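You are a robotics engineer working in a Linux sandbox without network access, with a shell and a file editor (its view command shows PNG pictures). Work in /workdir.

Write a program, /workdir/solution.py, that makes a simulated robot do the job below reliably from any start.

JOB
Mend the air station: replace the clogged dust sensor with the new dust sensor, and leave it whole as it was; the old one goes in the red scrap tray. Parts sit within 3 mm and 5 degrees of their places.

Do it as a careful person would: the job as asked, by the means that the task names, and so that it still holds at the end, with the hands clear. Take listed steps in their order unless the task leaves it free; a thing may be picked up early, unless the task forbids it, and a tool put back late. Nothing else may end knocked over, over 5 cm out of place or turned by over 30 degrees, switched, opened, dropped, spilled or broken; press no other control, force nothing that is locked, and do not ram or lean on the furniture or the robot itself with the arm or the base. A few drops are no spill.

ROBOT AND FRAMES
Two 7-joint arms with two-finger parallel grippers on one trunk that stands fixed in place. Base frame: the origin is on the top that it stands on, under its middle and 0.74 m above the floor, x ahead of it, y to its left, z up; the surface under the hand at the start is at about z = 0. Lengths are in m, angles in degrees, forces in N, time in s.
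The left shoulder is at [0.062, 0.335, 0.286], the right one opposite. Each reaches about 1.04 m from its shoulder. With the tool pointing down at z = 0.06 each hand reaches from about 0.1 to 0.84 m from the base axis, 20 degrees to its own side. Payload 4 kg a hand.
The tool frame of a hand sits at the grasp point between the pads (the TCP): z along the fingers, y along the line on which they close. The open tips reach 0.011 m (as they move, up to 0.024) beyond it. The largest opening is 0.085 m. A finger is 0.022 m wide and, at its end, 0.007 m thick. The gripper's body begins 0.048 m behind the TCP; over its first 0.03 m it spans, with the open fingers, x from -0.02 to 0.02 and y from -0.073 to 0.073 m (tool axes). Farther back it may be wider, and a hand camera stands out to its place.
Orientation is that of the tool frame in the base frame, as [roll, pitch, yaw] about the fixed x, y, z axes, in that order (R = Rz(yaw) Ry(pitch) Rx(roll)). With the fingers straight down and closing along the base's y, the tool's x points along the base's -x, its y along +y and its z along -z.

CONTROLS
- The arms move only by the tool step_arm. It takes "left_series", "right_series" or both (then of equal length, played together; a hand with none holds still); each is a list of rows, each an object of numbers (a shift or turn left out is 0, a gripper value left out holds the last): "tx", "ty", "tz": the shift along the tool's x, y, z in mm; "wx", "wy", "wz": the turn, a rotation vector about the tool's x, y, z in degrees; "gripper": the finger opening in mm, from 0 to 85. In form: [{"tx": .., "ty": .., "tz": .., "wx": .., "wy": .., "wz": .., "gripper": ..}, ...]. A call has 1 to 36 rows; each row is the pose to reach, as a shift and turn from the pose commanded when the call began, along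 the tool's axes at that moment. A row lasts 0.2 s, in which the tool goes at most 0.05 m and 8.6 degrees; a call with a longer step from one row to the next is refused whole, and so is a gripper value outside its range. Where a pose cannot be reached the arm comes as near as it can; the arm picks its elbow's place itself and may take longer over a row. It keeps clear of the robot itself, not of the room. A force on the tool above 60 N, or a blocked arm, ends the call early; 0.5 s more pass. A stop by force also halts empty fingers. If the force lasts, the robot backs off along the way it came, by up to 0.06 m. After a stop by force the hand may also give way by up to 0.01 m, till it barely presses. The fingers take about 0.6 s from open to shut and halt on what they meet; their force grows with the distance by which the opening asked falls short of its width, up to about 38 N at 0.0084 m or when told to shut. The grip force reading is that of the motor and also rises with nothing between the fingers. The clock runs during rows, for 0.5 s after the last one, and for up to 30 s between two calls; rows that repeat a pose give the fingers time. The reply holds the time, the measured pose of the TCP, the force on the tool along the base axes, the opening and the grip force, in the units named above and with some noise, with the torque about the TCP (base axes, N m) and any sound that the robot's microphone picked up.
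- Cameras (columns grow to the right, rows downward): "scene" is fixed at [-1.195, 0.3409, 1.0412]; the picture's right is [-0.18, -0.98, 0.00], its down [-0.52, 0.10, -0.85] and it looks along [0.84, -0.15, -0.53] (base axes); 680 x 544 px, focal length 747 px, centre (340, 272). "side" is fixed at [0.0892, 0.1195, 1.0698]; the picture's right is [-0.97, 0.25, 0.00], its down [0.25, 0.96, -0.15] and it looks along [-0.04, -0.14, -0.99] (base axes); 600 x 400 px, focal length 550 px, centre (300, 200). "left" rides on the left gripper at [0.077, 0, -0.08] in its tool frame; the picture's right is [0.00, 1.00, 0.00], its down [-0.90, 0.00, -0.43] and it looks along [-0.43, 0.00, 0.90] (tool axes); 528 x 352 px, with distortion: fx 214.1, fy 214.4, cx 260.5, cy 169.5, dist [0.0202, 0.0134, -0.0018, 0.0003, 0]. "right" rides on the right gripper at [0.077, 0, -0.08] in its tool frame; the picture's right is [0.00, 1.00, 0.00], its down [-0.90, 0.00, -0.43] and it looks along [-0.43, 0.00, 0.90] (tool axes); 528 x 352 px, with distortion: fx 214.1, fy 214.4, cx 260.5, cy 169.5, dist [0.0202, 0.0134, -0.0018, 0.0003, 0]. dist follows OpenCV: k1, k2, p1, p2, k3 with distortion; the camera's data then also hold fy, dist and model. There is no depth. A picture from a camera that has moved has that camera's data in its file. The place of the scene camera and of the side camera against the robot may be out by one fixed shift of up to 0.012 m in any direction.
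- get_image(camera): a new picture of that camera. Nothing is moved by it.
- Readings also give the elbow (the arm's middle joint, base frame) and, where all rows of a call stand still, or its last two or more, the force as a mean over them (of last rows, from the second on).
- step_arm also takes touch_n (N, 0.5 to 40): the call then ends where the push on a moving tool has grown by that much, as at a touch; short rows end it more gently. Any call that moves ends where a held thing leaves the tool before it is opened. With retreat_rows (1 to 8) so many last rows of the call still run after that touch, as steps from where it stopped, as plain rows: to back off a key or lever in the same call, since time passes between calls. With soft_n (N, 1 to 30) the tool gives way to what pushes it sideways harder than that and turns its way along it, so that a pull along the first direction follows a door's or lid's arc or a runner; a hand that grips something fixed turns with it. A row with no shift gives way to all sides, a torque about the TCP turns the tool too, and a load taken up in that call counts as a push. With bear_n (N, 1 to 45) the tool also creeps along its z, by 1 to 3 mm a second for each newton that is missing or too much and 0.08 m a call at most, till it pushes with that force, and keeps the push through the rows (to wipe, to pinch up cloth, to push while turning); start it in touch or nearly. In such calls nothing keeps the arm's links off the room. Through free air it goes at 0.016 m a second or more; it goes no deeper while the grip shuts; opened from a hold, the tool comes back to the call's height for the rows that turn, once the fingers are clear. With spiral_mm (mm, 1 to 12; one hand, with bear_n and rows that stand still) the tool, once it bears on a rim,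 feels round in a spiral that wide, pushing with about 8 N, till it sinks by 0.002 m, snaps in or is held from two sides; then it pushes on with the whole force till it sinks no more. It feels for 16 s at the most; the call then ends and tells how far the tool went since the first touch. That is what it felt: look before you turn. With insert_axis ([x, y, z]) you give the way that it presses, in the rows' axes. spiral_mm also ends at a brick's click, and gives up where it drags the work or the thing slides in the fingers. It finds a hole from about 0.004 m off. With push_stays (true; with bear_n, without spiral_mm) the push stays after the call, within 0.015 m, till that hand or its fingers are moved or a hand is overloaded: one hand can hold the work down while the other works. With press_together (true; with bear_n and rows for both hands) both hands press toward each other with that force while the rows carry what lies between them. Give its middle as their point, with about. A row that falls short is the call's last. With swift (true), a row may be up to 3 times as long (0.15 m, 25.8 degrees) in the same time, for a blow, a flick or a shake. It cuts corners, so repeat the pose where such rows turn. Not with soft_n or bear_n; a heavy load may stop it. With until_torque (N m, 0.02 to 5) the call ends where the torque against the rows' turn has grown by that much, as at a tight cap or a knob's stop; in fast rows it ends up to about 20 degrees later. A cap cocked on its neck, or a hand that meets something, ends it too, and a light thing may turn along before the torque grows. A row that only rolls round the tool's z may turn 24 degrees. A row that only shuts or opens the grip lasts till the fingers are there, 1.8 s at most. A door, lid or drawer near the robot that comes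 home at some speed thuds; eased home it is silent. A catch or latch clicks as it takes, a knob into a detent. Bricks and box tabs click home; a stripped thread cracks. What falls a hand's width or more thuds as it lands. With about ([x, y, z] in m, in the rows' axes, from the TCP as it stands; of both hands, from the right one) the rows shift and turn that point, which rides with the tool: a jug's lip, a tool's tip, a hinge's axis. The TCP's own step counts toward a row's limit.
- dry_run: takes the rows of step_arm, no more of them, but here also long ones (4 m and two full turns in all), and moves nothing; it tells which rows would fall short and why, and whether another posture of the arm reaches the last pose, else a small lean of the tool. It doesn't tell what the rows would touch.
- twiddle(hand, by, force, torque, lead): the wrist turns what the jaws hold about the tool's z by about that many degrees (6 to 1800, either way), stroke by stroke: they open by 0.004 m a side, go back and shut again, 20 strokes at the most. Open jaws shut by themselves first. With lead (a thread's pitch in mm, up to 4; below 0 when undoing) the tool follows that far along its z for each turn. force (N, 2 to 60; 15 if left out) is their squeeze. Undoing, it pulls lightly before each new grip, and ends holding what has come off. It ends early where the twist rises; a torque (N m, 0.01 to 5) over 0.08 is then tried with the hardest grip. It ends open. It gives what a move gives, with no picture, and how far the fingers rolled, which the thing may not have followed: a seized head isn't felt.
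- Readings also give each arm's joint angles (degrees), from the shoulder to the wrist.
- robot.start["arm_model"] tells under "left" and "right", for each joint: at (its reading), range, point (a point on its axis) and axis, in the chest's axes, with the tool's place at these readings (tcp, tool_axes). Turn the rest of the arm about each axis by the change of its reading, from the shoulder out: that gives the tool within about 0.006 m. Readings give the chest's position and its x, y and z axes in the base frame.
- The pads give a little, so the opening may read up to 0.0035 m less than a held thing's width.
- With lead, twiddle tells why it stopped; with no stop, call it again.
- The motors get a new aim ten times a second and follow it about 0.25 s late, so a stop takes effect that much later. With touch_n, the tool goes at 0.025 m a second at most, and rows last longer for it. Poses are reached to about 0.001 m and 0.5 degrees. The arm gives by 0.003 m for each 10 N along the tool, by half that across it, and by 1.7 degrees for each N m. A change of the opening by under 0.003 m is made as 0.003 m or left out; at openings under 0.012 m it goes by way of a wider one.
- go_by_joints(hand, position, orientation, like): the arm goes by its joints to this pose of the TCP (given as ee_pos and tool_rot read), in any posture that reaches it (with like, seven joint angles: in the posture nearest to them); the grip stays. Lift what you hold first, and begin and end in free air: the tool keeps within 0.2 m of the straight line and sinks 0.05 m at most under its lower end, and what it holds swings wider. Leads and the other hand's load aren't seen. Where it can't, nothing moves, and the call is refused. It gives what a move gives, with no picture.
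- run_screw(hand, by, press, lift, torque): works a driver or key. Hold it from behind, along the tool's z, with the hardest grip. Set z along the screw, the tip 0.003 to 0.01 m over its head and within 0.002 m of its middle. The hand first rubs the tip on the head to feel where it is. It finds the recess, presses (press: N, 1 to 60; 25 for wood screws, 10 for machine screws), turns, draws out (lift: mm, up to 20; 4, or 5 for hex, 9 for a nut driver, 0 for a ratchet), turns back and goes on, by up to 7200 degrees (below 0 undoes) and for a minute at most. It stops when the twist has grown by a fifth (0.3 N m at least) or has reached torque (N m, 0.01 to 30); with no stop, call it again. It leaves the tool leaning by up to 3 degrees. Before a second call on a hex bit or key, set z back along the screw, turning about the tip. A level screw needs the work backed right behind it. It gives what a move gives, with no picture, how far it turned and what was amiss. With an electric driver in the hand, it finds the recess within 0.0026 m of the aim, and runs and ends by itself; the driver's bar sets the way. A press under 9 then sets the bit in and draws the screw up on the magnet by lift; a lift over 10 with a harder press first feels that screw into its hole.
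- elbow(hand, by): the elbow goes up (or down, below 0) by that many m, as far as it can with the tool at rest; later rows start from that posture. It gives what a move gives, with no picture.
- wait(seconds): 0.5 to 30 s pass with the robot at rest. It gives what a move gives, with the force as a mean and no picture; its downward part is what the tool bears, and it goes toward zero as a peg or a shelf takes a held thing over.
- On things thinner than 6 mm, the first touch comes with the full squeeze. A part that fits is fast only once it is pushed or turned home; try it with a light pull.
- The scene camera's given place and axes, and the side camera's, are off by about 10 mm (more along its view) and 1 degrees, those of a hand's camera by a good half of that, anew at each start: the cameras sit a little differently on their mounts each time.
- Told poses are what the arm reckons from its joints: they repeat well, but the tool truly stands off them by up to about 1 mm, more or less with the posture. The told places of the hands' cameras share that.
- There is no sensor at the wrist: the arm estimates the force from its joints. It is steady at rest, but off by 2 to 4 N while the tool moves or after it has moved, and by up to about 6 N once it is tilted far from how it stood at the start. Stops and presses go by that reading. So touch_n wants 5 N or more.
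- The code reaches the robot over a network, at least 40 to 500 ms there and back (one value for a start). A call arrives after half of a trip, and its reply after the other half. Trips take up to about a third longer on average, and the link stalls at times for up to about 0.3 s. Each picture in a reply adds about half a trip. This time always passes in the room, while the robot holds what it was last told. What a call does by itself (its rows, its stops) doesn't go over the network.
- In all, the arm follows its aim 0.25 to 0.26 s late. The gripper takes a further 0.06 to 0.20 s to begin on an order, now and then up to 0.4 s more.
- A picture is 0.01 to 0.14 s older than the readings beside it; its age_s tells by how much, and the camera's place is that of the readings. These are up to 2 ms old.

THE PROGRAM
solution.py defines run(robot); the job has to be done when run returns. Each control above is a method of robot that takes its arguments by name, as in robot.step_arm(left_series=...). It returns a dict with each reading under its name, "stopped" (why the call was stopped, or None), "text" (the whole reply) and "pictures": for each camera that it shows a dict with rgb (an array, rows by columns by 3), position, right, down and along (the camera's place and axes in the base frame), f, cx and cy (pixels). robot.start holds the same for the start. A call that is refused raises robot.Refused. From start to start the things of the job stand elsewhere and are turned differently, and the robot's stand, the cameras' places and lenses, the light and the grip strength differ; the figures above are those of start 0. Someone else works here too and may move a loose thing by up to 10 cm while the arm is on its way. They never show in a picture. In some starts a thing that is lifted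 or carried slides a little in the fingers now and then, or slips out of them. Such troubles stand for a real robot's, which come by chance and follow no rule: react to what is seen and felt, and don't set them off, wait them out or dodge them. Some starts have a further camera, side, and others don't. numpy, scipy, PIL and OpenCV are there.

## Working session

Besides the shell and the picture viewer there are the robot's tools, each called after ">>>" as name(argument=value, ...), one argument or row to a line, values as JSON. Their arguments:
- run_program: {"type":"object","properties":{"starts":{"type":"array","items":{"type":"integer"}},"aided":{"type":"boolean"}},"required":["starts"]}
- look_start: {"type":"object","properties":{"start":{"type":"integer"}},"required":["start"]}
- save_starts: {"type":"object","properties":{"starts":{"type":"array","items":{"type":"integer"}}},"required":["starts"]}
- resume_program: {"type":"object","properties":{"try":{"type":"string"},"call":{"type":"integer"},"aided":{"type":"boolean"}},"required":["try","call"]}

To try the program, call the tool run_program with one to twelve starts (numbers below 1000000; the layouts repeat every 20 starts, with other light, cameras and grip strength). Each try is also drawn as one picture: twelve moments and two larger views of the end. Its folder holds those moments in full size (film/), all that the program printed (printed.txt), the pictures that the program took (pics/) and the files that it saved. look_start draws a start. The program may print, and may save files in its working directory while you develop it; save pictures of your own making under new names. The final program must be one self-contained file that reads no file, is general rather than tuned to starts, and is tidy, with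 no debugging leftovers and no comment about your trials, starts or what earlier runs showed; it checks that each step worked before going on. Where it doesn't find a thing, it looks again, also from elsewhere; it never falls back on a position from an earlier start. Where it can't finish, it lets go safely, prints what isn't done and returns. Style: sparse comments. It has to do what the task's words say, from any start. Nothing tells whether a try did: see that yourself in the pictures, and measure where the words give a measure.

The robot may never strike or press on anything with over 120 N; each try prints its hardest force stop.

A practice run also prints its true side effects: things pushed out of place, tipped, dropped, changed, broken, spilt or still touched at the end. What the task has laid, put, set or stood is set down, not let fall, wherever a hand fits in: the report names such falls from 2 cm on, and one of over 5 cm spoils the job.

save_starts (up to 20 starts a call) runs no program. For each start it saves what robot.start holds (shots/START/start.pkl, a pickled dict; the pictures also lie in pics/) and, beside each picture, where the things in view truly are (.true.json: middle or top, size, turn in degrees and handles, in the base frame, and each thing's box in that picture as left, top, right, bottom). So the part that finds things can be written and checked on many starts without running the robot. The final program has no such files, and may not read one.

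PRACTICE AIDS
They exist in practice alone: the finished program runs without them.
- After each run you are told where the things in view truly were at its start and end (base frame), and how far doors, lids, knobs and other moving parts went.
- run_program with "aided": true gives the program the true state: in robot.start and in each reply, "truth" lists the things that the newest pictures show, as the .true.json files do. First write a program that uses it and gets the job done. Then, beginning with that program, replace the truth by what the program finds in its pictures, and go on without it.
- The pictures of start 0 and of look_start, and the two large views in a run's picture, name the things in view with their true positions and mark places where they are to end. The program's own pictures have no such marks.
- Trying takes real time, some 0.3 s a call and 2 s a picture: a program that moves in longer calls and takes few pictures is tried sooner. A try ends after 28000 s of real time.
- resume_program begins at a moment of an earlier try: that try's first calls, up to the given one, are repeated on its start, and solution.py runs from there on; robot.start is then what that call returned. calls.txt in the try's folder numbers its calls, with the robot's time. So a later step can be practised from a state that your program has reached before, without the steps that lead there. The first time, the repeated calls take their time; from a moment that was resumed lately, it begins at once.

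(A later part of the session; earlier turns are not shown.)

>>> resume_program(
  try="047_start31439",
  call=183,
)

```text
start 31439: the program ran to its end; ended at 303 s after 0 calls; force stops 0; side effects: as hood is still touched; picture: runs/051_start31439/film.png
truly, at the start (base frame, m): air station base middle [0.22, 0.111, 0.024], turned -126.0 degrees; new dust sensor middle [0.135, 0.011, 0.011], turned -101.0 degrees; air station hood middle [0.22, 0.111, 0.032], turned -126.0 degrees; red scrap tray top [0.33, 0.04, 0.004], turned 42.0 degrees; red plug middle [0.515, 0.427, 0.006], turned 135.0 degrees; yellow plug middle [0.547, 0.394, 0.006], turned 135.0 degrees; orange power switch middle [0.541, 0.207, 0.089], slid to 0.0 (shut 0.0, open 0.016); red plug middle [0.483, 0.458, 0.006], turned 135.0 degrees; yellow plug middle [0.578, 0.363, 0.006], turned 135.0 degrees; green plug middle [0.443, 0.355, 0.006], turned -45.0 degrees; blue plug middle [0.476, 0.323, 0.006], turned -45.0 degrees; green plug middle [0.412, 0.386, 0.006], turned -45.0 degrees; blue plug middle [0.507, 0.292, 0.006], turned -45.0 degrees; scrap tray middle [0.33, 0.04, 0.011], turned 42.0 degrees; green patch lead middle [0.338, 0.281, 0.003]; blue patch lead middle [0.402, 0.218, 0.003]
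truly, at the end (base frame, m): air station base middle [0.22, 0.11, 0.024], turned -126.0 degrees; new dust sensor middle [0.22, 0.11, 0.026], turned -126.0 degrees; clamp bar middle [0.22, 0.11, 0.042], turned -126.0 degrees; air station hood middle [0.187, 0.066, 0.074], turned -126.0 degrees; clogged dust sensor middle [0.33, 0.039, 0.015], turned -78.0 degrees; red scrap tray top [0.33, 0.04, 0.004], turned 42.0 degrees; scrap tray middle [0.33, 0.04, 0.011], turned 42.0 degrees; green plug middle [0.443, 0.355, 0.006], turned -45.0 degrees; green plug middle [0.412, 0.386, 0.006], turned -45.0 degrees; green patch lead middle [0.338, 0.281, 0.003]; blue plug middle [0.476, 0.323, 0.006], turned -45.0 degrees; blue patch lead middle [0.402, 0.218, 0.003]; blue plug middle [0.507, 0.292, 0.006], turned -45.0 degrees; orange power switch middle [0.541, 0.207, 0.089], slid to 0.0 (shut 0.0, open 0.016); red plug middle [0.515, 0.427, 0.006], turned 135.0 degrees; red plug middle [0.483, 0.458, 0.006], turned 135.0 degrees
truly, parts that move: orange power switch slides from 0 (shut) to 16 (open) mm: 0 at the start, 0 to 0 on the way, 0 at the end
taken
```

>>> resume_program(
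  try="047_start31439",
  call=186,
)

```text
start 31439: the program ran to its end; ended at 306 s after 0 calls; force stops 0; side effects: as hood is still touched; picture: runs/052_start31439/film.png
truly, at the start (base frame, m): air station base middle [0.22, 0.111, 0.024], turned -126.0 degrees; new dust sensor middle [0.135, 0.011, 0.011], turned -101.0 degrees; air station hood middle [0.22, 0.111, 0.032], turned -126.0 degrees; red scrap tray top [0.33, 0.04, 0.004], turned 42.0 degrees; red plug middle [0.515, 0.427, 0.006], turned 135.0 degrees; yellow plug middle [0.547, 0.394, 0.006], turned 135.0 degrees; orange power switch middle [0.541, 0.207, 0.089], slid to 0.0 (shut 0.0, open 0.016); red plug middle [0.483, 0.458, 0.006], turned 135.0 degrees; yellow plug middle [0.578, 0.363, 0.006], turned 135.0 degrees; green plug middle [0.443, 0.355, 0.006], turned -45.0 degrees; blue plug middle [0.476, 0.323, 0.006], turned -45.0 degrees; green plug middle [0.412, 0.386, 0.006], turned -45.0 degrees; blue plug middle [0.507, 0.292, 0.006], turned -45.0 degrees; scrap tray middle [0.33, 0.04, 0.011], turned 42.0 degrees; green patch lead middle [0.338, 0.281, 0.003]; blue patch lead middle [0.402, 0.218, 0.003]
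truly, at the end (base frame, m): air station base middle [0.22, 0.11, 0.024], turned -126.0 degrees; new dust sensor middle [0.22, 0.11, 0.026], turned -126.0 degrees; clamp bar middle [0.22, 0.11, 0.042], turned -126.0 degrees; air station hood middle [0.188, 0.066, 0.087], turned -126.0 degrees; clogged dust sensor middle [0.33, 0.039, 0.015], turned -78.0 degrees; red scrap tray top [0.33, 0.04, 0.004], turned 42.0 degrees; scrap tray middle [0.33, 0.04, 0.011], turned 42.0 degrees; green plug middle [0.443, 0.355, 0.006], turned -45.0 degrees; green plug middle [0.412, 0.386, 0.006], turned -45.0 degrees; green patch lead middle [0.338, 0.281, 0.003]; blue plug middle [0.476, 0.323, 0.006], turned -45.0 degrees; blue patch lead middle [0.402, 0.218, 0.003]; blue plug middle [0.507, 0.292, 0.006], turned -45.0 degrees; orange power switch middle [0.541, 0.207, 0.089], slid to 0.0 (shut 0.0, open 0.016); red plug middle [0.515, 0.427, 0.006], turned 135.0 degrees; red plug middle [0.483, 0.458, 0.006], turned 135.0 degrees
truly, parts that move: orange power switch slides from 0 (shut) to 16 (open) mm: 0 at the start, 0 to 0 on the way, 0 at the end
taken
```

```bash
cd /workdir && cat runs/047_start31439/printed.txt; ls runs/047_start31439/pics | grep png | sed -n 195,240p; sed -n 183,230p runs/047_start31439/calls.txt
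```

```text
Trouble: the station is not to be seen where it was.
Trouble: the station is not to be seen where it was.
The air station is mended.
183 302.8 s get_image
184 304.7 s step_arm
185 305.6 s step_arm
186 305.8 s get_image
187 307.2 s step_arm
188 307.4 s get_image
189 308.1 s get_image
190 310.5 s step_arm
191 312.2 s step_arm
192 312.4 s get_image
193 314.2 s step_arm
194 314.4 s get_image
195 317.4 s step_arm
196 322.1 s step_arm
197 323.2 s step_arm
198 324.9 s step_arm
199 325.1 s get_image
200 328.6 s step_arm
201 329.8 s step_arm
202 330.0 s get_image
203 332.4 s step_arm
204 333.3 s step_arm
205 333.5 s get_image
206 335.7 s step_arm
207 337.2 s step_arm
208 338.7 s step_arm
209 340.2 s step_arm
210 341.9 s step_arm
211 342.8 s step_arm
212 343.0 s get_image
213 345.4 s step_arm
214 347.1 s step_arm
215 348.9 s step_arm
216 350.6 s step_arm
217 352.9 s step_arm
218 353.1 s get_image
219 354.9 s step_arm
220 355.2 s get_image
221 356.4 s step_arm
222 359.5 s step_arm
223 361.3 s step_arm
224 362.8 s step_arm
225 364.7 s step_arm
226 367.4 s step_arm
227 367.6 s get_image
228 369.5 s step_arm
229 369.7 s get_image
230 371.0 s step_arm
```

```bash
cd /workdir && ls runs/047_start31439/pics | head -5; ls runs/047_start31439/pics | wc -l; tail -5 runs/047_start31439/calls.txt; sed -n 230,330p runs/047_start31439/calls.txt | awk '{printf "%s:%s:%s ", $1,$2,substr($4,1,1)}'; ls runs/047_start31439
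```

```text
000_left.json
000_left.png
000_right.json
000_right.png
000_scene.json
124
245 395.8 s step_arm
246 397.9 s go_by_joints
247 398.1 s get_image
248 401.3 s step_arm
249 401.5 s get_image
230:371.0:s 231:374.4:s 232:377.9:s 233:378.2:g 234:379.9:s 235:381.5:s 236:383.0:s 237:384.5:s 238:385.8:s 239:387.5:s 240:389.2:s 241:390.1:s 242:390.4:g 243:392.5:s 244:394.2:s 245:395.8:s 246:397.9:g 247:398.1:g 248:401.3:s 249:401.5:g calls.txt
film
film.png
pics
printed.txt
solution.py
```

>>> resume_program(
  try="047_start31439",
  call=205,
)

```text
start 31439: the program ran to its end; ended at 334 s after 0 calls; force stops 0; side effects: none; picture: runs/053_start31439/film.png
truly, at the start (base frame, m): air station base middle [0.22, 0.111, 0.024], turned -126.0 degrees; new dust sensor middle [0.135, 0.011, 0.011], turned -101.0 degrees; air station hood middle [0.22, 0.111, 0.032], turned -126.0 degrees; red scrap tray top [0.33, 0.04, 0.004], turned 42.0 degrees; red plug middle [0.515, 0.427, 0.006], turned 135.0 degrees; yellow plug middle [0.547, 0.394, 0.006], turned 135.0 degrees; orange power switch middle [0.541, 0.207, 0.089], slid to 0.0 (shut 0.0, open 0.016); red plug middle [0.483, 0.458, 0.006], turned 135.0 degrees; yellow plug middle [0.578, 0.363, 0.006], turned 135.0 degrees; green plug middle [0.443, 0.355, 0.006], turned -45.0 degrees; blue plug middle [0.476, 0.323, 0.006], turned -45.0 degrees; green plug middle [0.412, 0.386, 0.006], turned -45.0 degrees; blue plug middle [0.507, 0.292, 0.006], turned -45.0 degrees; scrap tray middle [0.33, 0.04, 0.011], turned 42.0 degrees; green patch lead middle [0.338, 0.281, 0.003]; blue patch lead middle [0.402, 0.218, 0.003]
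truly, at the end (base frame, m): air station base middle [0.22, 0.11, 0.024], turned -126.0 degrees; new dust sensor middle [0.22, 0.11, 0.026], turned -126.0 degrees; clamp bar middle [0.22, 0.11, 0.042], turned -126.0 degrees; air station hood middle [0.22, -0.06, 0.02], turned -166.0 degrees; clogged dust sensor middle [0.33, 0.039, 0.015], turned -78.0 degrees; red scrap tray top [0.33, 0.04, 0.004], turned 42.0 degrees; green plug middle [0.443, 0.355, 0.006], turned -45.0 degrees; green plug middle [0.412, 0.386, 0.006], turned -45.0 degrees; green patch lead middle [0.338, 0.281, 0.003]; blue plug middle [0.476, 0.323, 0.006], turned -45.0 degrees; blue patch lead middle [0.402, 0.218, 0.003]; blue plug middle [0.507, 0.292, 0.006], turned -45.0 degrees; orange power switch middle [0.541, 0.207, 0.089], slid to 0.0 (shut 0.0, open 0.016); red plug middle [0.515, 0.427, 0.006], turned 135.0 degrees; red plug middle [0.483, 0.458, 0.006], turned 135.0 degrees; yellow plug middle [0.547, 0.394, 0.006], turned 135.0 degrees
truly, parts that move: orange power switch slides from 0 (shut) to 16 (open) mm: 0 at the start, 0 to 0 on the way, 0 at the end
taken
```

>>> resume_program(
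  try="047_start31439",
  call=249,
)

```text
start 31439: the program ran to its end; ended at 399 s after 0 calls; force stops 0; side effects: none; picture: runs/054_start31439/film.png
truly, at the start (base frame, m): air station base middle [0.22, 0.111, 0.024], turned -126.0 degrees; new dust sensor middle [0.135, 0.011, 0.011], turned -101.0 degrees; air station hood middle [0.22, 0.111, 0.032], turned -126.0 degrees; red scrap tray top [0.33, 0.04, 0.004], turned 42.0 degrees; red plug middle [0.515, 0.427, 0.006], turned 135.0 degrees; yellow plug middle [0.547, 0.394, 0.006], turned 135.0 degrees; orange power switch middle [0.541, 0.207, 0.089], slid to 0.0 (shut 0.0, open 0.016); red plug middle [0.483, 0.458, 0.006], turned 135.0 degrees; yellow plug middle [0.578, 0.363, 0.006], turned 135.0 degrees; green plug middle [0.443, 0.355, 0.006], turned -45.0 degrees; blue plug middle [0.476, 0.323, 0.006], turned -45.0 degrees; green plug middle [0.412, 0.386, 0.006], turned -45.0 degrees; blue plug middle [0.507, 0.292, 0.006], turned -45.0 degrees; scrap tray middle [0.33, 0.04, 0.011], turned 42.0 degrees; green patch lead middle [0.338, 0.281, 0.003]; blue patch lead middle [0.402, 0.218, 0.003]
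truly, at the end (base frame, m): air station base middle [0.22, 0.11, 0.024], turned -126.0 degrees; new dust sensor middle [0.22, 0.111, 0.026], turned -126.0 degrees; clamp bar middle [0.22, 0.11, 0.042], turned -126.0 degrees; air station hood middle [0.171, 0.148, 0.029], turned -127.0 degrees; clogged dust sensor middle [0.33, 0.039, 0.015], turned -78.0 degrees; red scrap tray top [0.33, 0.04, 0.004], turned 42.0 degrees; green plug middle [0.443, 0.355, 0.006], turned -45.0 degrees; green plug middle [0.412, 0.386, 0.006], turned -45.0 degrees; green patch lead middle [0.338, 0.281, 0.003]; blue plug middle [0.476, 0.323, 0.006], turned -45.0 degrees; blue patch lead middle [0.402, 0.218, 0.003]; blue plug middle [0.507, 0.292, 0.006], turned -45.0 degrees; orange power switch middle [0.541, 0.207, 0.089], slid to 0.0 (shut 0.0, open 0.016); red plug middle [0.515, 0.427, 0.006], turned 135.0 degrees; red plug middle [0.483, 0.458, 0.006], turned 135.0 degrees; yellow plug middle [0.547, 0.394, 0.006], turned 135.0 degrees
truly, parts that move: orange power switch slides from 0 (shut) to 16 (open) mm: 0 at the start, 0 to 0 on the way, 0 at the end
taken
```

```bash
cd /workdir && ls runs/047_start31439/pics | grep png | tr '\n' ' '; grep -c get_image runs/047_start31439/calls.txt; grep get_image runs/047_start31439/calls.txt | awk '{printf "%s ", $1}'
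```

```text
000_left.png 000_right.png 000_scene.png 000_side.png 001_left.png 002_right.png 020_left.png 033_right.png 038_right.png 043_right.png 051_right.png 058_right.png 062_right.png 064_right.png 087_right.png 094_right.png 096_right.png 102_right.png 108_right.png 110_right.png 117_right.png 119_right.png 122_right.png 128_right.png 131_right.png 133_right.png 140_right.png 146_right.png 148_right.png 154_right.png 157_right.png 159_right.png 167_right.png 169_right.png 174_right.png 177_right.png 182_right.png 184_right.png 192_right.png 194_right.png 198_right.png 201_right.png 206_right.png 208_right.png 217_right.png 220_right.png 222_right.png 223_right.png 226_right.png 228_right.png 234_right.png 237_right.png 241_right.png 248_right.png 255_right.png 257_right.png 264_right.png 267_right.png 271_right.png 281_right.png 286_right.png 288_right.png 58
1 2 16 26 30 34 40 46 49 51 69 74 76 81 86 88 94 96 98 103 106 108 114 119 121 126 129 131 138 140 144 147 151 153 160 162 166 169 173 175 183 186 188 189 192 194 199 202 205 212 218 220 227 229 233 242 247 249 
```

```bash
cd /workdir && python - <<'E'
from PIL import Image
ims=[Image.open(f'runs/047_start31439/pics/{n}_right.png').convert('RGB') for n in ('208','217','220','222')]
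w,h=ims[0].size
s=Image.new('RGB',(2*w,2*h))
for i,m in enumerate(ims): s.paste(m,((i%2)*w,(i//2)*h))
s=s.resize((int(2*w*1.4),int(2*h*1.4)),Image.LANCZOS)
s.save('/tmp/s.png')
E
wc -l src/*.py; cat src/a_geometry.py | sed -n 1,140p
```

```text
   233 src/a_geometry.py
   420 src/b_plan.py
   283 src/c_vision.py
   365 src/c_z_eyes.py
   212 src/d_arms.py
   471 src/e_job.py
    61 src/x_dev.py
  2045 total
"""Mend the air station: swap the clogged dust sensor for the new one and close it up again."""
import contextlib
import functools
import itertools
import math
import re

import cv2
import numpy as np
from scipy.ndimage import distance_transform_edt, map_coordinates
from scipy.spatial.transform import Rotation

HANDS = ("left", "right")
OTHER = {"left": "right", "right": "left"}
LABEL = {"base": "station", "hood": "hood", "bar": "clamp bar", "old": "clogged sensor",
         "new": "new sensor", "tray": "scrap tray"}

# Every thing's frame is at the middle of its box, x along its length.
SIZE = {"base": np.array([.132, .080, .012]), "hood": np.array([.101, .057, .040]),
        "bar": np.array([.082, .016, .010]), "old": np.array([.044, .034, .022]),
        "new": np.array([.044, .034, .022]), "tray": np.array([.090, .072, .022])}
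SEAT = {"hood": .026, "bar": .036, "old": .020, "new": .020}
TIP_HEIGHT = {"hood": .016, "bar": .0016, "old": .009, "new": .009}
POST_X, POST_TOP, TRAY_FLOOR = .033, .048, .004
OVER_TABLE, OVER_STATION = .043, .061

SHOULDER = {"left": np.array([.06, .33, .2858]), "right": np.array([.06, -.33, .2858])}
JOINT_SIGN = {"left": np.array([-1, 1, 1, 1, 1, 1, 1]), "right": np.array([1, 1, -1, 1, -1, 1, -1])}
UPPER_ARM, FOREARM, WRIST = .4208, .3143, .3095
BARRED = 100.
LEEWAY = .045
STATE_SCALE = np.array([5, 5, 8, .2, .3, .3])


# ---------------------------------------------------------------- geometry

def frame(x=0., y=0., z=0., yaw=0.):
    c, s = math.cos(math.radians(yaw)), math.sin(math.radians(yaw))
    return np.array([[c, -s, 0, x], [s, c, 0, y], [0, 0, 1, z], [0, 0, 0, 1.]])


def pointing_down(heading, lean=0.):
    """Fingers down, the camera toward the heading and the wrist leaning that way."""
    c, s = math.cos(math.radians(lean)), math.sin(math.radians(lean))
    return frame(yaw=heading) @ np.array([[c, 0, -s, 0], [0, -1, 0, 0], [-s, 0, -c, 0], [0, 0, 0, 1.]])


def motion(vector):
    """The transform of a shift and a rotation vector."""
    pose = np.eye(4)
    pose[:3, :3] = cv2.Rodrigues(np.array(vector[3:], float))[0]
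    pose[:3, 3] = vector[:3]
    return pose


def offset(a, b):
    """Shift and rotation vector that lead from a to b, in a's axes."""
    step = np.linalg.inv(a) @ b
    return np.r_[step[:3, 3], Rotation.from_matrix(step[:3, :3]).as_rotvec()]


def place(pose, points):
    return points @ np.swapaxes(pose[..., :3, :3], -1, -2) + pose[..., None, :3, 3]


def raised(pose, height):
    return frame(z=height) @ pose


def yaw_of(pose):
    return math.degrees(math.atan2(pose[1, 0], pose[0, 0]))


def tilt_of(pose):
    return math.degrees(math.acos(np.clip(pose[2, 2], -1, 1)))


def wrap(angle, period=360.):
    return (angle + period / 2) % period - period / 2


def apart(a, b):
    return float(np.linalg.norm(a[:2, 3] - b[:2, 3]))


def half_height(name, pose):
    return float(np.abs(pose[2, :3]) @ SIZE[name]) / 2


def tipped(axis, angle):
    return motion(np.r_[0, 0, 0, math.radians(angle) * np.eye(3)[axis]])


def levelled(pose):
    """The turn, within a thing, to axes whose z is the one of its own that points most nearly up."""
    k = np.abs(pose[2, :3]).argmax()
    z, x = np.sign(pose[2, k]) * np.eye(3)[k], np.eye(3)[2 if k == 0 else 0]
    turn = np.eye(4)
    turn[:3, :3] = np.array([x, np.cross(z, x), z]).T
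    return turn


def quarter_turns(name, pose):
    """How many quarter turns a thing lies from the way up that the job needs."""
    turns = round(tilt_of(levelled(pose)) / 90)
    return {"old": 0, "bar": turns % 2}.get(name, turns)


def resting_axis(name, pose):
    """The axis of the face onto which a thing tips from this attitude; the hood is top-heavy."""
    centre = np.array([0, 0, .014 * (name == "hood")])
    return (np.abs(pose[2, :3]) / (SIZE[name] / 2 + np.sign(pose[2, :3]) * centre)).argmax()


def box_distance(points, pose, size):
    out = np.abs((points - pose[:3, 3]) @ pose[:3, :3]) - np.asarray(size) / 2
    return np.linalg.norm(np.maximum(out, 0), axis=-1) + np.minimum(out.max(-1), 0)


def solids_of(name, pose):
    """The boxes that a thing is made of."""
    if name == "base":
        parts = [((0, 0, 0), SIZE[name]), ((0, 0, .0075), (.094, .050, .003)), ((0, 0, .012), (.052, .042, .006))]
        parts += [((s * POST_X, 0, .024), (.006, .006, .036)) for s in (-1, 1)]
    elif name == "tray":
        parts = [((s * .0425, 0, 0), (.005, .072, .022)) for s in (-1, 1)]
        parts += [((0, s * .0335, 0), (.090, .005, .022)) for s in (-1, 1)]
    else:
        parts = [((0, 0, 0), SIZE[name])]
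    return [(pose @ frame(*centre), np.array(size)) for centre, size in parts]


# ---------------------------------------------------------------- the robot's shape

def tip_depth(opening):
    """How far the finger tips reach beyond the TCP."""
    return math.sqrt(.057 ** 2 - (opening / 2 - .0052) ** 2) - .0321


def lowest_tip(tool, opening):
```

View /tmp/s.png

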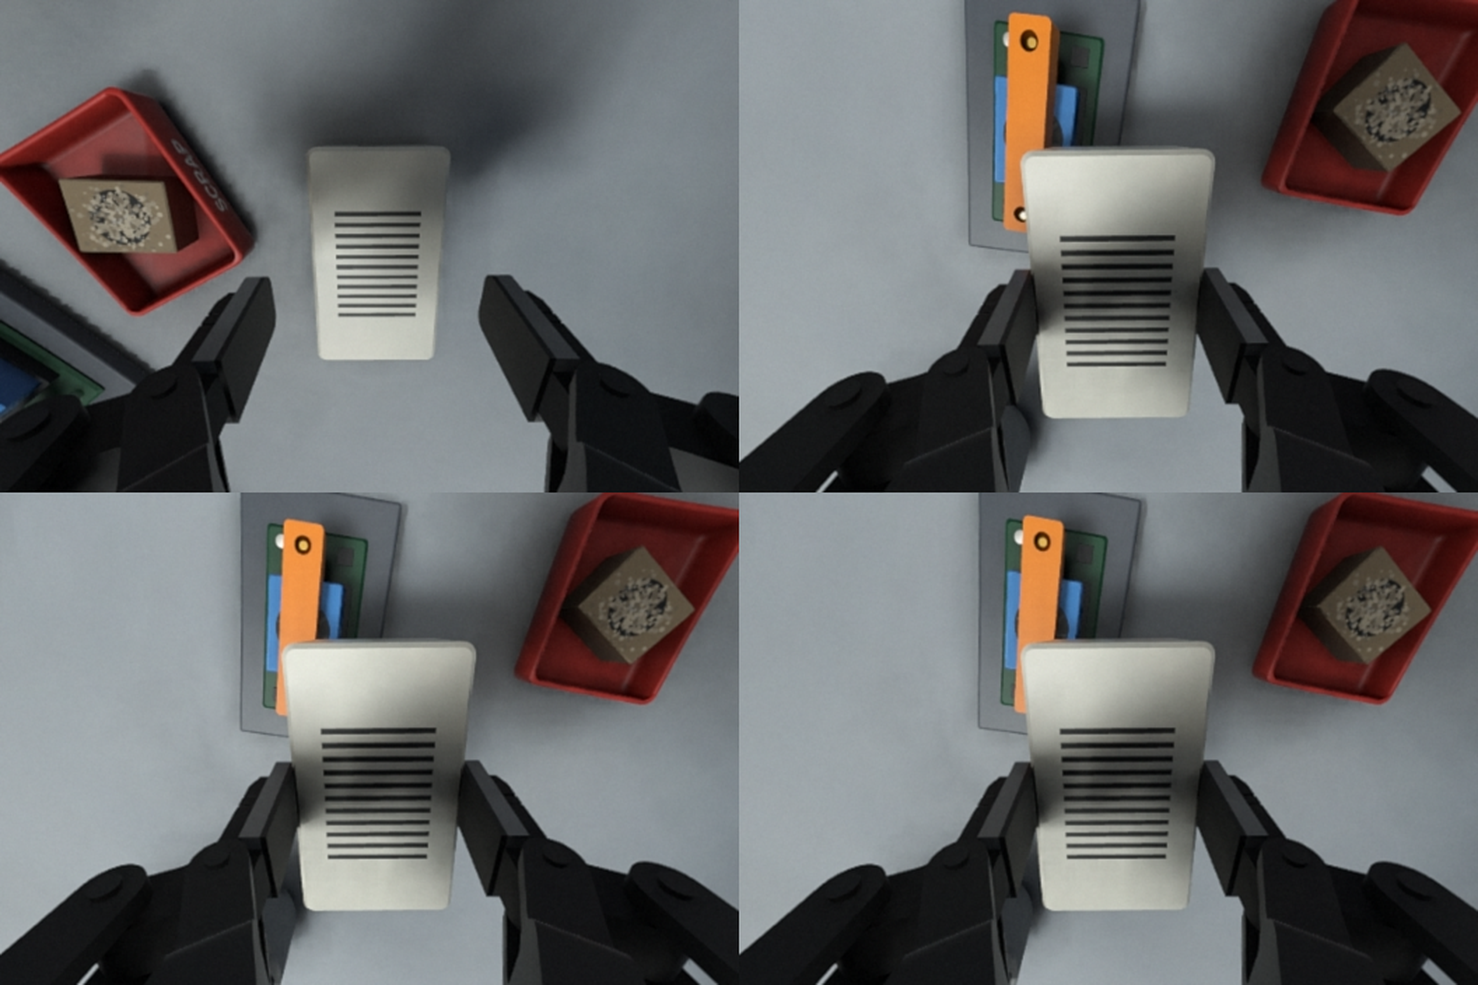

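```bash
cd /workdir && cat src/b_plan.py
```

```text
# ---------------------------------------------------------------- planning

class Room:
    """What is known to stand where, and what a pose of an arm costs among it."""
    CELL, ORIGIN, CELLS = .005, np.array([-.15, -.5]), (180, 200)
    CLUTTER_HEIGHT = .1
    BEARINGS = np.array([(math.cos(a), math.sin(a)) for a in np.radians(np.arange(0, 360, 15))])

    def __init__(self, free_points):
        self.pose = {}
        self.free_points = np.array(free_points)[:, :2]
        self.bare = np.zeros(self.CELLS, bool)
        self.covered = np.zeros(self.CELLS, bool)
        self.votes = np.zeros(self.CELLS)
        self.to_bulky = np.ones(self.CELLS)
        self.to_unknown = np.zeros(self.CELLS)
        self.visited = [(.25, 0.)]
        self.balked = {hand: [] for hand in HANDS}

    def cell_points(self):
        cells = np.stack(np.indices(self.CELLS), -1) * self.CELL + self.ORIGIN
        return np.dstack([cells, np.zeros(self.CELLS)])

    def note_table(self, bare, covered):
        """Bulky is what no view shows bare; fit to put things on is what most views show bare all round."""
        self.votes += np.where(cv2.dilate(covered.astype(np.uint8), np.ones((3, 3))), -1, bare)
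        self.bare |= bare
        self.covered |= covered
        for name, pose in self.pose.items():
            self.covered &= box_distance(self.cell_points(), pose, SIZE[name] + [0, 0, .1]) > .012
        disc = cv2.getStructuringElement(cv2.MORPH_ELLIPSE, (7, 7))
        bulky = cv2.morphologyEx((self.covered & ~self.bare).astype(np.uint8), cv2.MORPH_OPEN, disc)
        self.to_bulky = distance_transform_edt(bulky == 0) * self.CELL
        self.to_unknown = distance_transform_edt(self.votes > 0) * self.CELL

    def lookup(self, grid, points):
        index = np.rint((points[..., :2] - self.ORIGIN) / self.CELL).astype(int)
        return grid[np.clip(index[..., 0], 0, self.CELLS[0] - 1), np.clip(index[..., 1], 0, self.CELLS[1] - 1)]

    def solids(self, without=()):
        return [s for name, pose in self.pose.items() if name not in without for s in solids_of(name, pose)]

    def beyond(self, centres, radii):
        """How far an arm sticks out of the air known to be open: round shoulders, work and where the arms stood."""
        groups = ((np.array(list(SHOULDER.values())), .075), (np.array(self.visited + [(-.1, 0)]), .16),
                  (self.free_points, .01))
        bounds = np.max([(points[:, :2] @ self.BEARINGS.T).max(0) + margin for points, margin in groups], 0)
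        return ((centres[..., :2] @ self.BEARINGS.T - bounds).max(-1) + radii).max(1).clip(0)

    def cost(self, hand, tools, shape, solids, other_arm=None, leeway=np.inf):
        tools = np.asarray(tools)
        joints, elbows, reach = posture(hand, tools)
        cost = overshoot(-reach, -.29, -.254) + overshoot(reach, .68, .725)
        cost += overshoot(-joints[:, 1], -14, 30)
        for joint, easy, limit in ((1, 100, 120), (4, 60, 130), (5, 100, 113), (6, 95, 155)):
            cost += overshoot(np.abs(joints[:, joint]), easy, limit)
        for pose in self.balked[hand]:
            cost += 30 * np.exp(-(((tools - pose)[:, :3] / [.6, .6, .6, .04]) ** 2).sum((1, 2)))
        ok = np.flatnonzero(cost < 5 * BARRED)
        if not len(ok):
            return cost
        centres, radii, wanted = arm_spheres(hand, tools[ok], shape, elbows[ok])
        gap = trunk_distance(hand, centres) - radii
        own = np.linalg.norm(centres[:, :len(shape), :2] - SHOULDER[hand][:2], axis=-1) - .055 - shape[:, 3]
        extra = crowding(gap, np.maximum(wanted, .012)) + crowding(gap[:, -6:], .11) + crowding(own, .02)
        height = centres[..., 2] - radii
        gap = np.where(radii > .007, height, height * wanted / .0012)
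        for pose, size in solids:
            low = height < pose[2, 3] + np.abs(pose[2, :3]) @ size / 2 + .03
            gap[low] = np.minimum(gap[low], box_distance(centres[low], pose, size) - (radii + 0 * gap)[low])
        extra += crowding(gap, wanted)
        clutter = np.maximum(self.lookup(self.to_bulky, centres) - radii, height - self.CLUTTER_HEIGHT)
        extra += np.minimum(5 * np.clip(1 - clutter / .025, 0, None).max(1) ** 2, 30)
        beyond = self.beyond(centres, radii)
        extra += np.minimum((beyond / .018) ** 2, 30 + 100 * beyond) + BARRED * (beyond > leeway)
        if other_arm is not None:
            extra += crowding(arms_gap(centres, radii, *other_arm), .03)
        cost[ok] += extra
        return cost


def arms_gap(centres, radii, other_centres, other_radii):
    """Clearance of each of an arm's spheres from the nearest sphere of the other arm."""
    flat = centres.reshape(-1, 3)
    squares = (flat ** 2).sum(1)[:, None] + (other_centres ** 2).sum(1) - 2 * flat @ other_centres.T
    return (np.sqrt(np.maximum(squares, 0)) - other_radii).min(1).reshape(centres.shape[:-1]) - radii


def state_of(tool, hand=None):
    """Place, heading and lean (about the heading's axes) of a tool; for a hand, the heading its wrist is wound to."""
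    axis = np.cross([0, 0, -1], tool[:3, 2])
    lean = axis / max(np.linalg.norm(axis), 1e-9) * math.acos(np.clip(-tool[2, 2], -1, 1))
    heading = yaw_of(motion(np.r_[0, 0, 0, -lean]) @ tool)
    if hand:
        out = tool[:3, 3] - WRIST * tool[:3, 2] - SHOULDER[hand]
        swing = math.degrees(math.atan2(out[1], out[0]))
        heading = swing + wrap(heading - swing)
    return np.r_[tool[:3, 3], math.radians(heading), lean @ frame(yaw=heading)[:3, :2]]


def tools_of(states):
    zero = np.zeros(len(states))
    turn = Rotation.from_rotvec(np.c_[zero, zero, states[:, 3]]) * Rotation.from_rotvec(np.c_[states[:, 4:], zero])
    tools = np.tile(np.eye(4), (len(states), 1, 1))
    tools[:, :3, :3] = turn.as_matrix() * [1, -1, -1]
    tools[:, :3, 3] = states[:, :3]
    return tools


def between(a, b, step):
    """Tool poses after state a up to state b."""
    angle = math.degrees(abs(b[3] - a[3]) + np.linalg.norm(b[4:] - a[4:]))
    count = max(1, math.ceil(max(np.linalg.norm(b[:3] - a[:3]) / step, angle / 7)))
    return list(tools_of(a + np.arange(1, count + 1)[:, None] / count * (b - a)))


def line(start, goal, step):
    a, b = state_of(start), state_of(goal)
    b[3] = a[3] + wrap(b[3] - a[3], 2 * math.pi)
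    return between(a, b, step)


def scattered(first, last, lowest, count, width):
    """Random states round the straight way from first to last."""
    dice = np.random.default_rng(0)
    states = first + dice.uniform(-.1, 1.1, (count, 6)) * (last - first)
    states += dice.normal(size=(count, 6)) * [.1, .1, .06, .5, .2, .2] * dice.uniform(.2, width, (count, 1))
    states[:, 2] = lowest + np.abs(states[:, 2] - lowest)
    return states


def explore(first, last, targets, barred):
    """Tool poses that lead from first to last, found by growing a tree from each end, or None."""
    def grow(tree, target):
        gaps = np.array([state for state, _ in tree]) - state_of(target)
        gaps[:, 3] = wrap(gaps[:, 3], 2 * math.pi)
        path = tree[np.linalg.norm(gaps * STATE_SCALE, axis=1).argmin()][1]
        tools = line(path[-1], target, .02)
        free = np.argmax(np.r_[barred(tools), True])
        if free:
            reached = tools[-1 if free == len(tools) else 2 * free // 3]
            tree.append((state_of(reached), path + [reached]))
        return free == len(tools)

    trees = [[(state_of(end), [end])] for end in (first, last)]
    for i, target in enumerate(targets):
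        grow(trees[i % 2], target)
        if grow(trees[1 - i % 2], trees[i % 2][-1][1][-1]):
            path, way = trees[0][-1][1] + trees[1][-1][1][-2::-1], []
            while len(path) > 1:
                shortcuts = (k for k in range(len(path) - 1, 1, -1) if not barred(line(path[0], path[k], .02)).any())
                skip = next(shortcuts, 1)
                way, path = way + [line(path[0], path[skip], .02)], path[skip:]
            return way
    return None


def route(room, hand, start, goal, shape, solids, other_arm, lowest, laden=False):
    """Rows for the cheapest way found from start to goal, or None; a load is kept low in case it slips."""
    def cost(tools):
        return room.cost(hand, tools, shape, solids, other_arm, leeway)

    def spheres(tools):
        return arm_spheres(hand, np.array(tools), shape, posture(hand, np.array(tools))[1])[:2]

    def legs(*states):
        return [between(p, q, .02) for p, q in zip(states, states[1:]) if np.abs(q - p).max() > 1e-6]

    def length(*states):
        return np.linalg.norm(np.diff(states, axis=0) * STATE_SCALE, axis=1).sum() + 60 * laden * np.max(states, 0)[2]

    def rated(*vias):
        middle = legs(first, *vias, last)
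        return max(cost(sum(middle, tops)).max(), ends) + length(first, *vias, last), middle

    def up_to(state, height):
        return np.r_[state[:2], max(state[2], height), state[3:]]

    a, b = state_of(start, hand), state_of(goal, hand)
    first, last = up_to(a, lowest), up_to(b, lowest)
    tops = list(tools_of(np.array([first, last])))
    uprights = sum(legs(a, first) + legs(last, b), [start, goal])
    leeway = max(LEEWAY, room.beyond(*spheres(uprights)).max() + .01)
    if cost(uprights).max() > max(BARRED, cost([start, goal]).max() + 10):
        return None
    ends = max(min(cost(uprights).max(), 20), cost(tops).max())
    ways = [rated(up_to(a, lowest + rise), up_to(b, lowest + rise)) for rise in (0, .015, .03, .05, .08, .12)]
    score, way = min(ways, key=lambda entry: entry[0])
    if score > ends + length(first, last) + 1.5:
        vias = scattered(first, last, lowest, 900, 1.3)
        rank = np.maximum(cost(tools_of(vias)), ends) + [length(first, via, last) for via in vias]
        for i in np.argsort(rank)[:120]:
            if rank[i] < min(score - .5, ends + 20):
                score, way = min((score, way), rated(vias[i]), key=lambda entry: entry[0])
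    for allowance in (4, 15):
        if ends < BARRED and score > ends + length(first, last) + allowance + 8:
            targets = tools_of(scattered(first, last, lowest, 400, 2))
            found = explore(*tops, targets, lambda tools: cost(tools) > ends + allowance)
            if found:
                score, way = ends + allowance, found
    rows = [pose for leg in legs(a, first) + way + legs(last, b) for pose in leg + leg[-1:]] or [goal]
    gaps = arms_gap(*spheres([start] + rows), *other_arm).min(1)
    return rows if score < max(BARRED, ends + 10) and gaps.min() > min(.003, gaps[0] - .002) else None


class Grasp:
    """A hand, its pose in the thing's frame, and the width between the pads."""

    def __init__(self, hand, name, tool, width, cost=0.):
        self.hand, self.name, self.tool, self.width, self.cost = hand, name, tool, width, cost
        self.approach = min(width + .016, .085)
        self.release = width + .010


def top_grasp(size, tip_height, heading, lean, along=0.):
    """The tool's pose in the frame of a level box, with the lowest corner of the tips at tip_height."""
    width = size[1 if heading % 180 == 0 else 0]
    tool = pointing_down(heading, lean)
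    pad = place(tool, np.array([[0, 0, tip_depth(width) - .007]]))[0]
    return frame(along - pad[0], -pad[1], tip_height - size[2] / 2 - lowest_tip(tool, width)) @ tool, width


def view_poses(tool, target):
    """Poses turned like tool from which the hand's camera looks down on target, with their costs."""
    heading = np.r_[tool[:2, 0] / np.linalg.norm(tool[:2, 0]), 0]
    camera = place(tool, np.array([[.077, 0, -.08]]))[0]
    lean = math.degrees(math.asin(-tool[2, 0]))
    poses, costs = [], []
    for rise, slant in itertools.product((.05, .07, .10, .14), (4, 11, 18, 25)):
        drop = camera[2] + rise - target[2]
        wanted = target + heading * drop * math.tan(math.radians(lean + slant))
        poses.append(frame(*(wanted - camera)[:2], rise) @ tool)
        costs.append(12 * (rise - .05) + ((slant - 9) / 14) ** 2)
    return np.array(poses), np.array(costs)


def station_cost(room, hand, name, tools, poses, opening, looking=True):
    """What it costs to come down to these tool poses, with a look at the thing's poses from above."""
    shape, solids = hand_spheres(opening), room.solids(without=[name])
    tools = np.array(tools)
    cost = np.max([room.cost(hand, backed(tools, z), shape, solids) for z in (0, .02, .05)], 0)
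    for i in np.flatnonzero(cost < BARRED) if looking else ():
        views, effort = view_poses(tools[i], poses[i][:3, 3])
        cost[i] += .5 * (room.cost(hand, views, shape, solids) + effort).min()
    return cost


def grasps(room, name, crosswise):
    """The ways to take a thing from above, however it lies, cheapest first."""
    pose = room.pose[name]
    turn = levelled(pose)
    size = np.abs(turn[:3, :3].T) @ SIZE[name]
    tip_height = max(TIP_HEIGHT[name], size[2] - .026)
    leans, shifts = range(-24, 25, 8) if name == "bar" else range(-32, 33, 8), [(0, 0)]
    if tilt_of(pose) > 3:
        leans, shifts = range(-50, 51, 10), [(0, 0), (0, .005)] + [(s * .022, .002) for s in (-1, 1) if size[0] > .07]
    options = []
    for heading, lean, (along, higher) in itertools.product(range(0, 360, 90 if crosswise else 180), leans, shifts):
        tool, width = top_grasp(size, tip_height + higher, heading, lean, along * (heading % 180 == 0))
        tool = pose @ turn @ tool
        sunk = max(.0016 - lowest_tip(tool, width), .0016 - lowest_tip(tool, width + .016), 0)
        slant, roll = 180 - tilt_of(tool), math.degrees(math.asin(tool[2, 1]))
        if width < .06 and slant < 55 and sunk < size[2] / 2:
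            cost = (slant / 14) ** 2 + (roll / 14) ** 2 + (along / .02) ** 2 + (higher + sunk) / .005
            cost += 15 * (name == "hood" and width < SIZE[name][1] - .001)
            options.append((np.linalg.inv(pose) @ backed(tool, sunk), width, cost))
    found = [Grasp(hand, name, *option) for hand in HANDS for option in options]
    for grasp in found:
        grasp.cost += station_cost(room, grasp.hand, name, [pose @ grasp.tool], [pose], grasp.approach)[0]
    return sorted((g for g in found if g.cost < BARRED), key=lambda g: g.cost)


def drags(room, name):
    """A shift that takes a thing into the open, and the ways to set the shut fingers on it, cheapest first."""
    pose, solids = room.pose[name], room.solids([name])
    outline = place(pose, load_spheres(name, np.eye(4))[:, :3])

    def space(points):
        gaps = [box_distance(points, *solid) for solid in solids] + [room.lookup(room.to_bulky, points)]
        return np.minimum(np.min(gaps + [trunk_distance(hand, points) / 2 for hand in HANDS], 0), .03).mean()

    shifts = np.c_[.025 * room.BEARINGS, np.zeros(len(room.BEARINGS))]
    shift = max(shifts, key=lambda way: space(outline + way) + space(outline + way / 3))
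    found = []
    for hand, heading, lean in itertools.product(HANDS, range(0, 360, 45), (0, -15, 15, -30, 30)):
        tool = pointing_down(yaw_of(pose @ levelled(pose)) + heading, lean)
        tip = place(tool, np.array([[math.copysign(.011, lean) * bool(lean), 0, tip_depth(0)]]))[0]
        tool = frame(*(pose[:3, 3] + [0, 0, half_height(name, pose)] - tip)) @ tool
        cost = station_cost(room, hand, name, [tool, frame(*shift) @ tool], [pose] * 2, 0).max() + (lean / 10) ** 2
        found.append(Grasp(hand, name, np.linalg.inv(pose) @ tool, 0, cost))
        found[-1].approach = 0
    return shift, sorted((g for g in found if g.cost < BARRED), key=lambda g: g.cost)


def best_goal(room, grasp, goals):
    """The cheapest of the goal poses for a thing in this grasp, as (cost, goal)."""
    goals = np.array(goals)
    cost = station_cost(room, grasp.hand, grasp.name, goals @ grasp.tool, goals, grasp.release)
    cost += [np.linalg.norm(offset(room.pose[grasp.name], goal)[3:]) / 5 for goal in goals]
    return cost.min(), goals[cost.argmin()]


def ways_down(grasp, pose):
    """Attitudes in which to let a thing go, with costs: on a face, or on an edge from which it tips there."""
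    name, ways = grasp.name, []
    for k, sense in itertools.product(range(3), (-1, 1)):
        level = np.eye(4)
        level[:3, :3] = Rotation.align_vectors([[0, 0, 1]], [sense * pose[:3, k]])[0].as_matrix() @ pose[:3, :3]
        axis = np.cross((level @ grasp.tool)[:3, 2], [0, 0, -1]) + 1e-9
        axis = np.r_[0, 0, 0, axis / np.linalg.norm(axis)]
        for short in (0, 15, 30, 42) if quarter_turns(name, level) < quarter_turns(name, pose) else (0,):
            lie, further = (motion(axis * math.radians(angle)) @ level for angle in (short, short + 9 * (short > 0)))
            slant = 180 - tilt_of(lie @ grasp.tool)
            height = max(half_height(name, lie), .0015 - lowest_tip(lie @ grasp.tool, grasp.approach))
            if resting_axis(name, further) == k and slant < 62 and height < half_height(name, lie) + .01:
                cost = 25 * quarter_turns(name, level) + short / 12 + max(slant - 30, 0) / 4
                ways.append((cost + np.linalg.norm(offset(pose, level)[3:]), raised(lie, height)))
    return sorted(ways, key=lambda way: way[0])


def parking_spots(room, name, lie):
    """Poses on bare table for a thing, roomiest and nearest to the station first, with their costs."""
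    grid = np.array(list(itertools.product(np.arange(.10, .52, .02), np.arange(-.30, .31, .02), (0, -40, 40, 90, -90))))
    grid = grid[room.lookup(room.to_unknown, grid) > .015]
    spots = np.array([frame(x, y, 0, yaw) for x, y, yaw in grid]).reshape(-1, 4, 4) @ lie
    points = place(spots, load_spheres(name, np.eye(4))[:, :3])
    cost = crowding(room.lookup(room.to_unknown, points), .03) + crowding(trunk_distance("left", points), .09)
    for shoulder in SHOULDER.values():
        cost += crowding(np.linalg.norm(points[..., :2] - shoulder[:2], axis=-1) - .06, .22)
    for other, pose in room.pose.items():
        if other != name:
            cost += crowding(box_distance(points, pose, SIZE[other]), .075 if "hood" in (name, other) else .05)
    cost += 5 * np.linalg.norm(grid[:, :2] - room.pose["base"][:2, 3], axis=1) + np.abs(grid[:, 2]) / 200
    order = [i for i in np.argsort(cost)[:400] if cost[i] < BARRED]
    return spots[order], cost[order]


def best_spot(room, grasp):
    """The cheapest place on the table for a thing in this grasp, as (cost, pose)."""
    best = (np.inf, None)
    for effort, lie in ways_down(grasp, room.pose[grasp.name])[:3]:
        spots, cost = parking_spots(room, grasp.name, lie) if effort < best[0] else ((), ())
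        if len(spots):
            where = room, grasp.hand, grasp.name
            cost = cost + effort + 2 * station_cost(*where, spots @ grasp.tool, spots, grasp.approach, False)
            few = np.argsort(cost)[:12]
            cost = cost[few] + station_cost(*where, spots[few] @ grasp.tool, spots[few], grasp.approach)
            best = min(best, (cost.min(), spots[few[cost.argmin()]]), key=lambda option: option[0])
    return best


def hold_approach(tools):
    """Stages of the holding hand: coming in along its fingers, just over the ledge, and on it."""
    return [raised(tools, .006) @ frame(z=-back) for back in (.075, .03, .015, 0)] + [tools]


def hold_downs():
    """Ways to press on the base plate's ledge, in its frame, as (tool, opening, point pressed on, cost)."""
    options, leans = [], (18, 28, 38, 48)
    for end, x, lean, side in itertools.product((-1, 1), (.042, .052), leans, (-1, 1)):
        tool = pointing_down(90 - 90 * end * side, side * lean)
        edge = place(tool, np.array([[side * .011, 0, tip_depth(.068)]]))[0]
        options.append((frame(*(np.array([end * x, 0, .006]) - edge)) @ tool, .068, np.array([end * x, 0]), 0.))
    quarter = ((.061, .035), (.0595, .0335), (.058, .032), (.0595, .018), (.045, .0345))
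    ledge = np.array([(x * sx, y * sy, .006) for x, y in quarter for sx in (-1, 1) for sy in (-1, 1)])
    inside = (SIZE["base"][:2] / 2 - np.abs(ledge[:, :2])).min(1)
    shape = hand_spheres(0)
    tips = np.array([(x, y, tip_depth(0)) for x in (-.011, .011) for y in (-.007, .007)])
    for bearing, lean, roll in itertools.product(range(0, 360, 15), leans, (0, 90, 180, 270)):
        tool = pointing_down(bearing, lean) @ frame(yaw=roll)
        turned = place(tool, tips)
        for corner in turned[turned[:, 2] < turned[:, 2].min() + 1e-4]:
            tools = np.array([frame(*(point - corner)) @ tool for point in ledge])
            centres = place(np.array(hold_approach(tools)[1:]), shape[:, :3])
            gap = (box_distance(centres, frame(z=SEAT["hood"]), SIZE["hood"]) - shape[:, 3]).min((0, 2))
            options += [(tools[i], 0., ledge[i, :2], .5 + ((.009 - min(gap[i], inside[i])) / .004) ** 2)
                        for i in np.flatnonzero(gap > .004)]
    return options


def plan_opening(room):
    """Pairs of a grasp on the hood and a hold on the base by the other hand, cheapest first."""
    base, hood = room.pose["base"], room.pose["hood"]
    holds, plans = hold_downs(), []
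    for holder in HANDS:
        pulls = []
        for heading, lean, along in itertools.product((0, 180), range(-30, 31, 10), (0, -.012, .012, -.024, .024)):
            tool, width = top_grasp(SIZE["hood"], TIP_HEIGHT["hood"], heading, lean, along)
            grasp = Grasp(OTHER[holder], "hood", tool, width, (lean / 22) ** 2 + (along / .022) ** 2)
            grasp.cost += station_cost(room, grasp.hand, "hood", [hood @ tool], [hood], grasp.approach, False)[0]
            if grasp.cost < BARRED:
                pulls.append((grasp, (np.linalg.inv(base) @ hood @ frame(along))[:2, 3]))
        for opening in {h[1] for h in holds}:
            chosen = [h for h in holds if h[1] == opening]
            tools, points = base @ np.array([h[0] for h in chosen]), np.array([h[2] for h in chosen])
            shape = hand_spheres(opening)
            stages = hold_approach(tools)
            cost = np.max([room.cost(holder, stage, shape, room.solids(["base"])) for stage in stages[::2]], 0)
            cost += (np.degrees(np.arccos(-tools[:, 2, 2])) / 40) ** 2 + [h[3] for h in chosen]
            keep = [i for i in np.argsort(cost)[:400] if cost[i] < BARRED]
            if not keep:
                continue
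            homeward = stages[0][keep].copy()
            homeward[:, :2, 3] += .3 * (SHOULDER[holder][:2] + [.3, 0] - homeward[:, :2, 3])
            tools = np.concatenate([stage[keep] for stage in stages[::2]] + [homeward])
            centres, radii, _ = arm_spheres(holder, tools, shape, posture(holder, tools)[1])
            for grasp, middle in pulls:
                pulling = np.array([hood @ grasp.tool, raised(hood @ grasp.tool, .02)])
                theirs, their_radii, _ = arm_spheres(grasp.hand, pulling, hand_spheres(grasp.width + .006),
                                                     posture(grasp.hand, pulling)[1])
                big, their_big = radii > .006, their_radii > .006
                gap = arms_gap(centres[:, big], radii[big], theirs[:, their_big].reshape(-1, 3),
                               np.tile(their_radii[their_big], 2))
                tight = crowding(gap, np.where(radii[big] > .04, .03, .016)).reshape(4, -1)
                lever = np.linalg.norm(points[keep] - middle, axis=1)
                total = grasp.cost + cost[keep] + 2 * tight[:3].max(0) + np.minimum(tight[3], 4) + (lever / .05) ** 2
                plans += [(total[i], grasp, chosen[keep[i]]) for i in np.argsort(total)[:2] if total[i] < BARRED]
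    return sorted(plans, key=lambda plan: plan[0])
```

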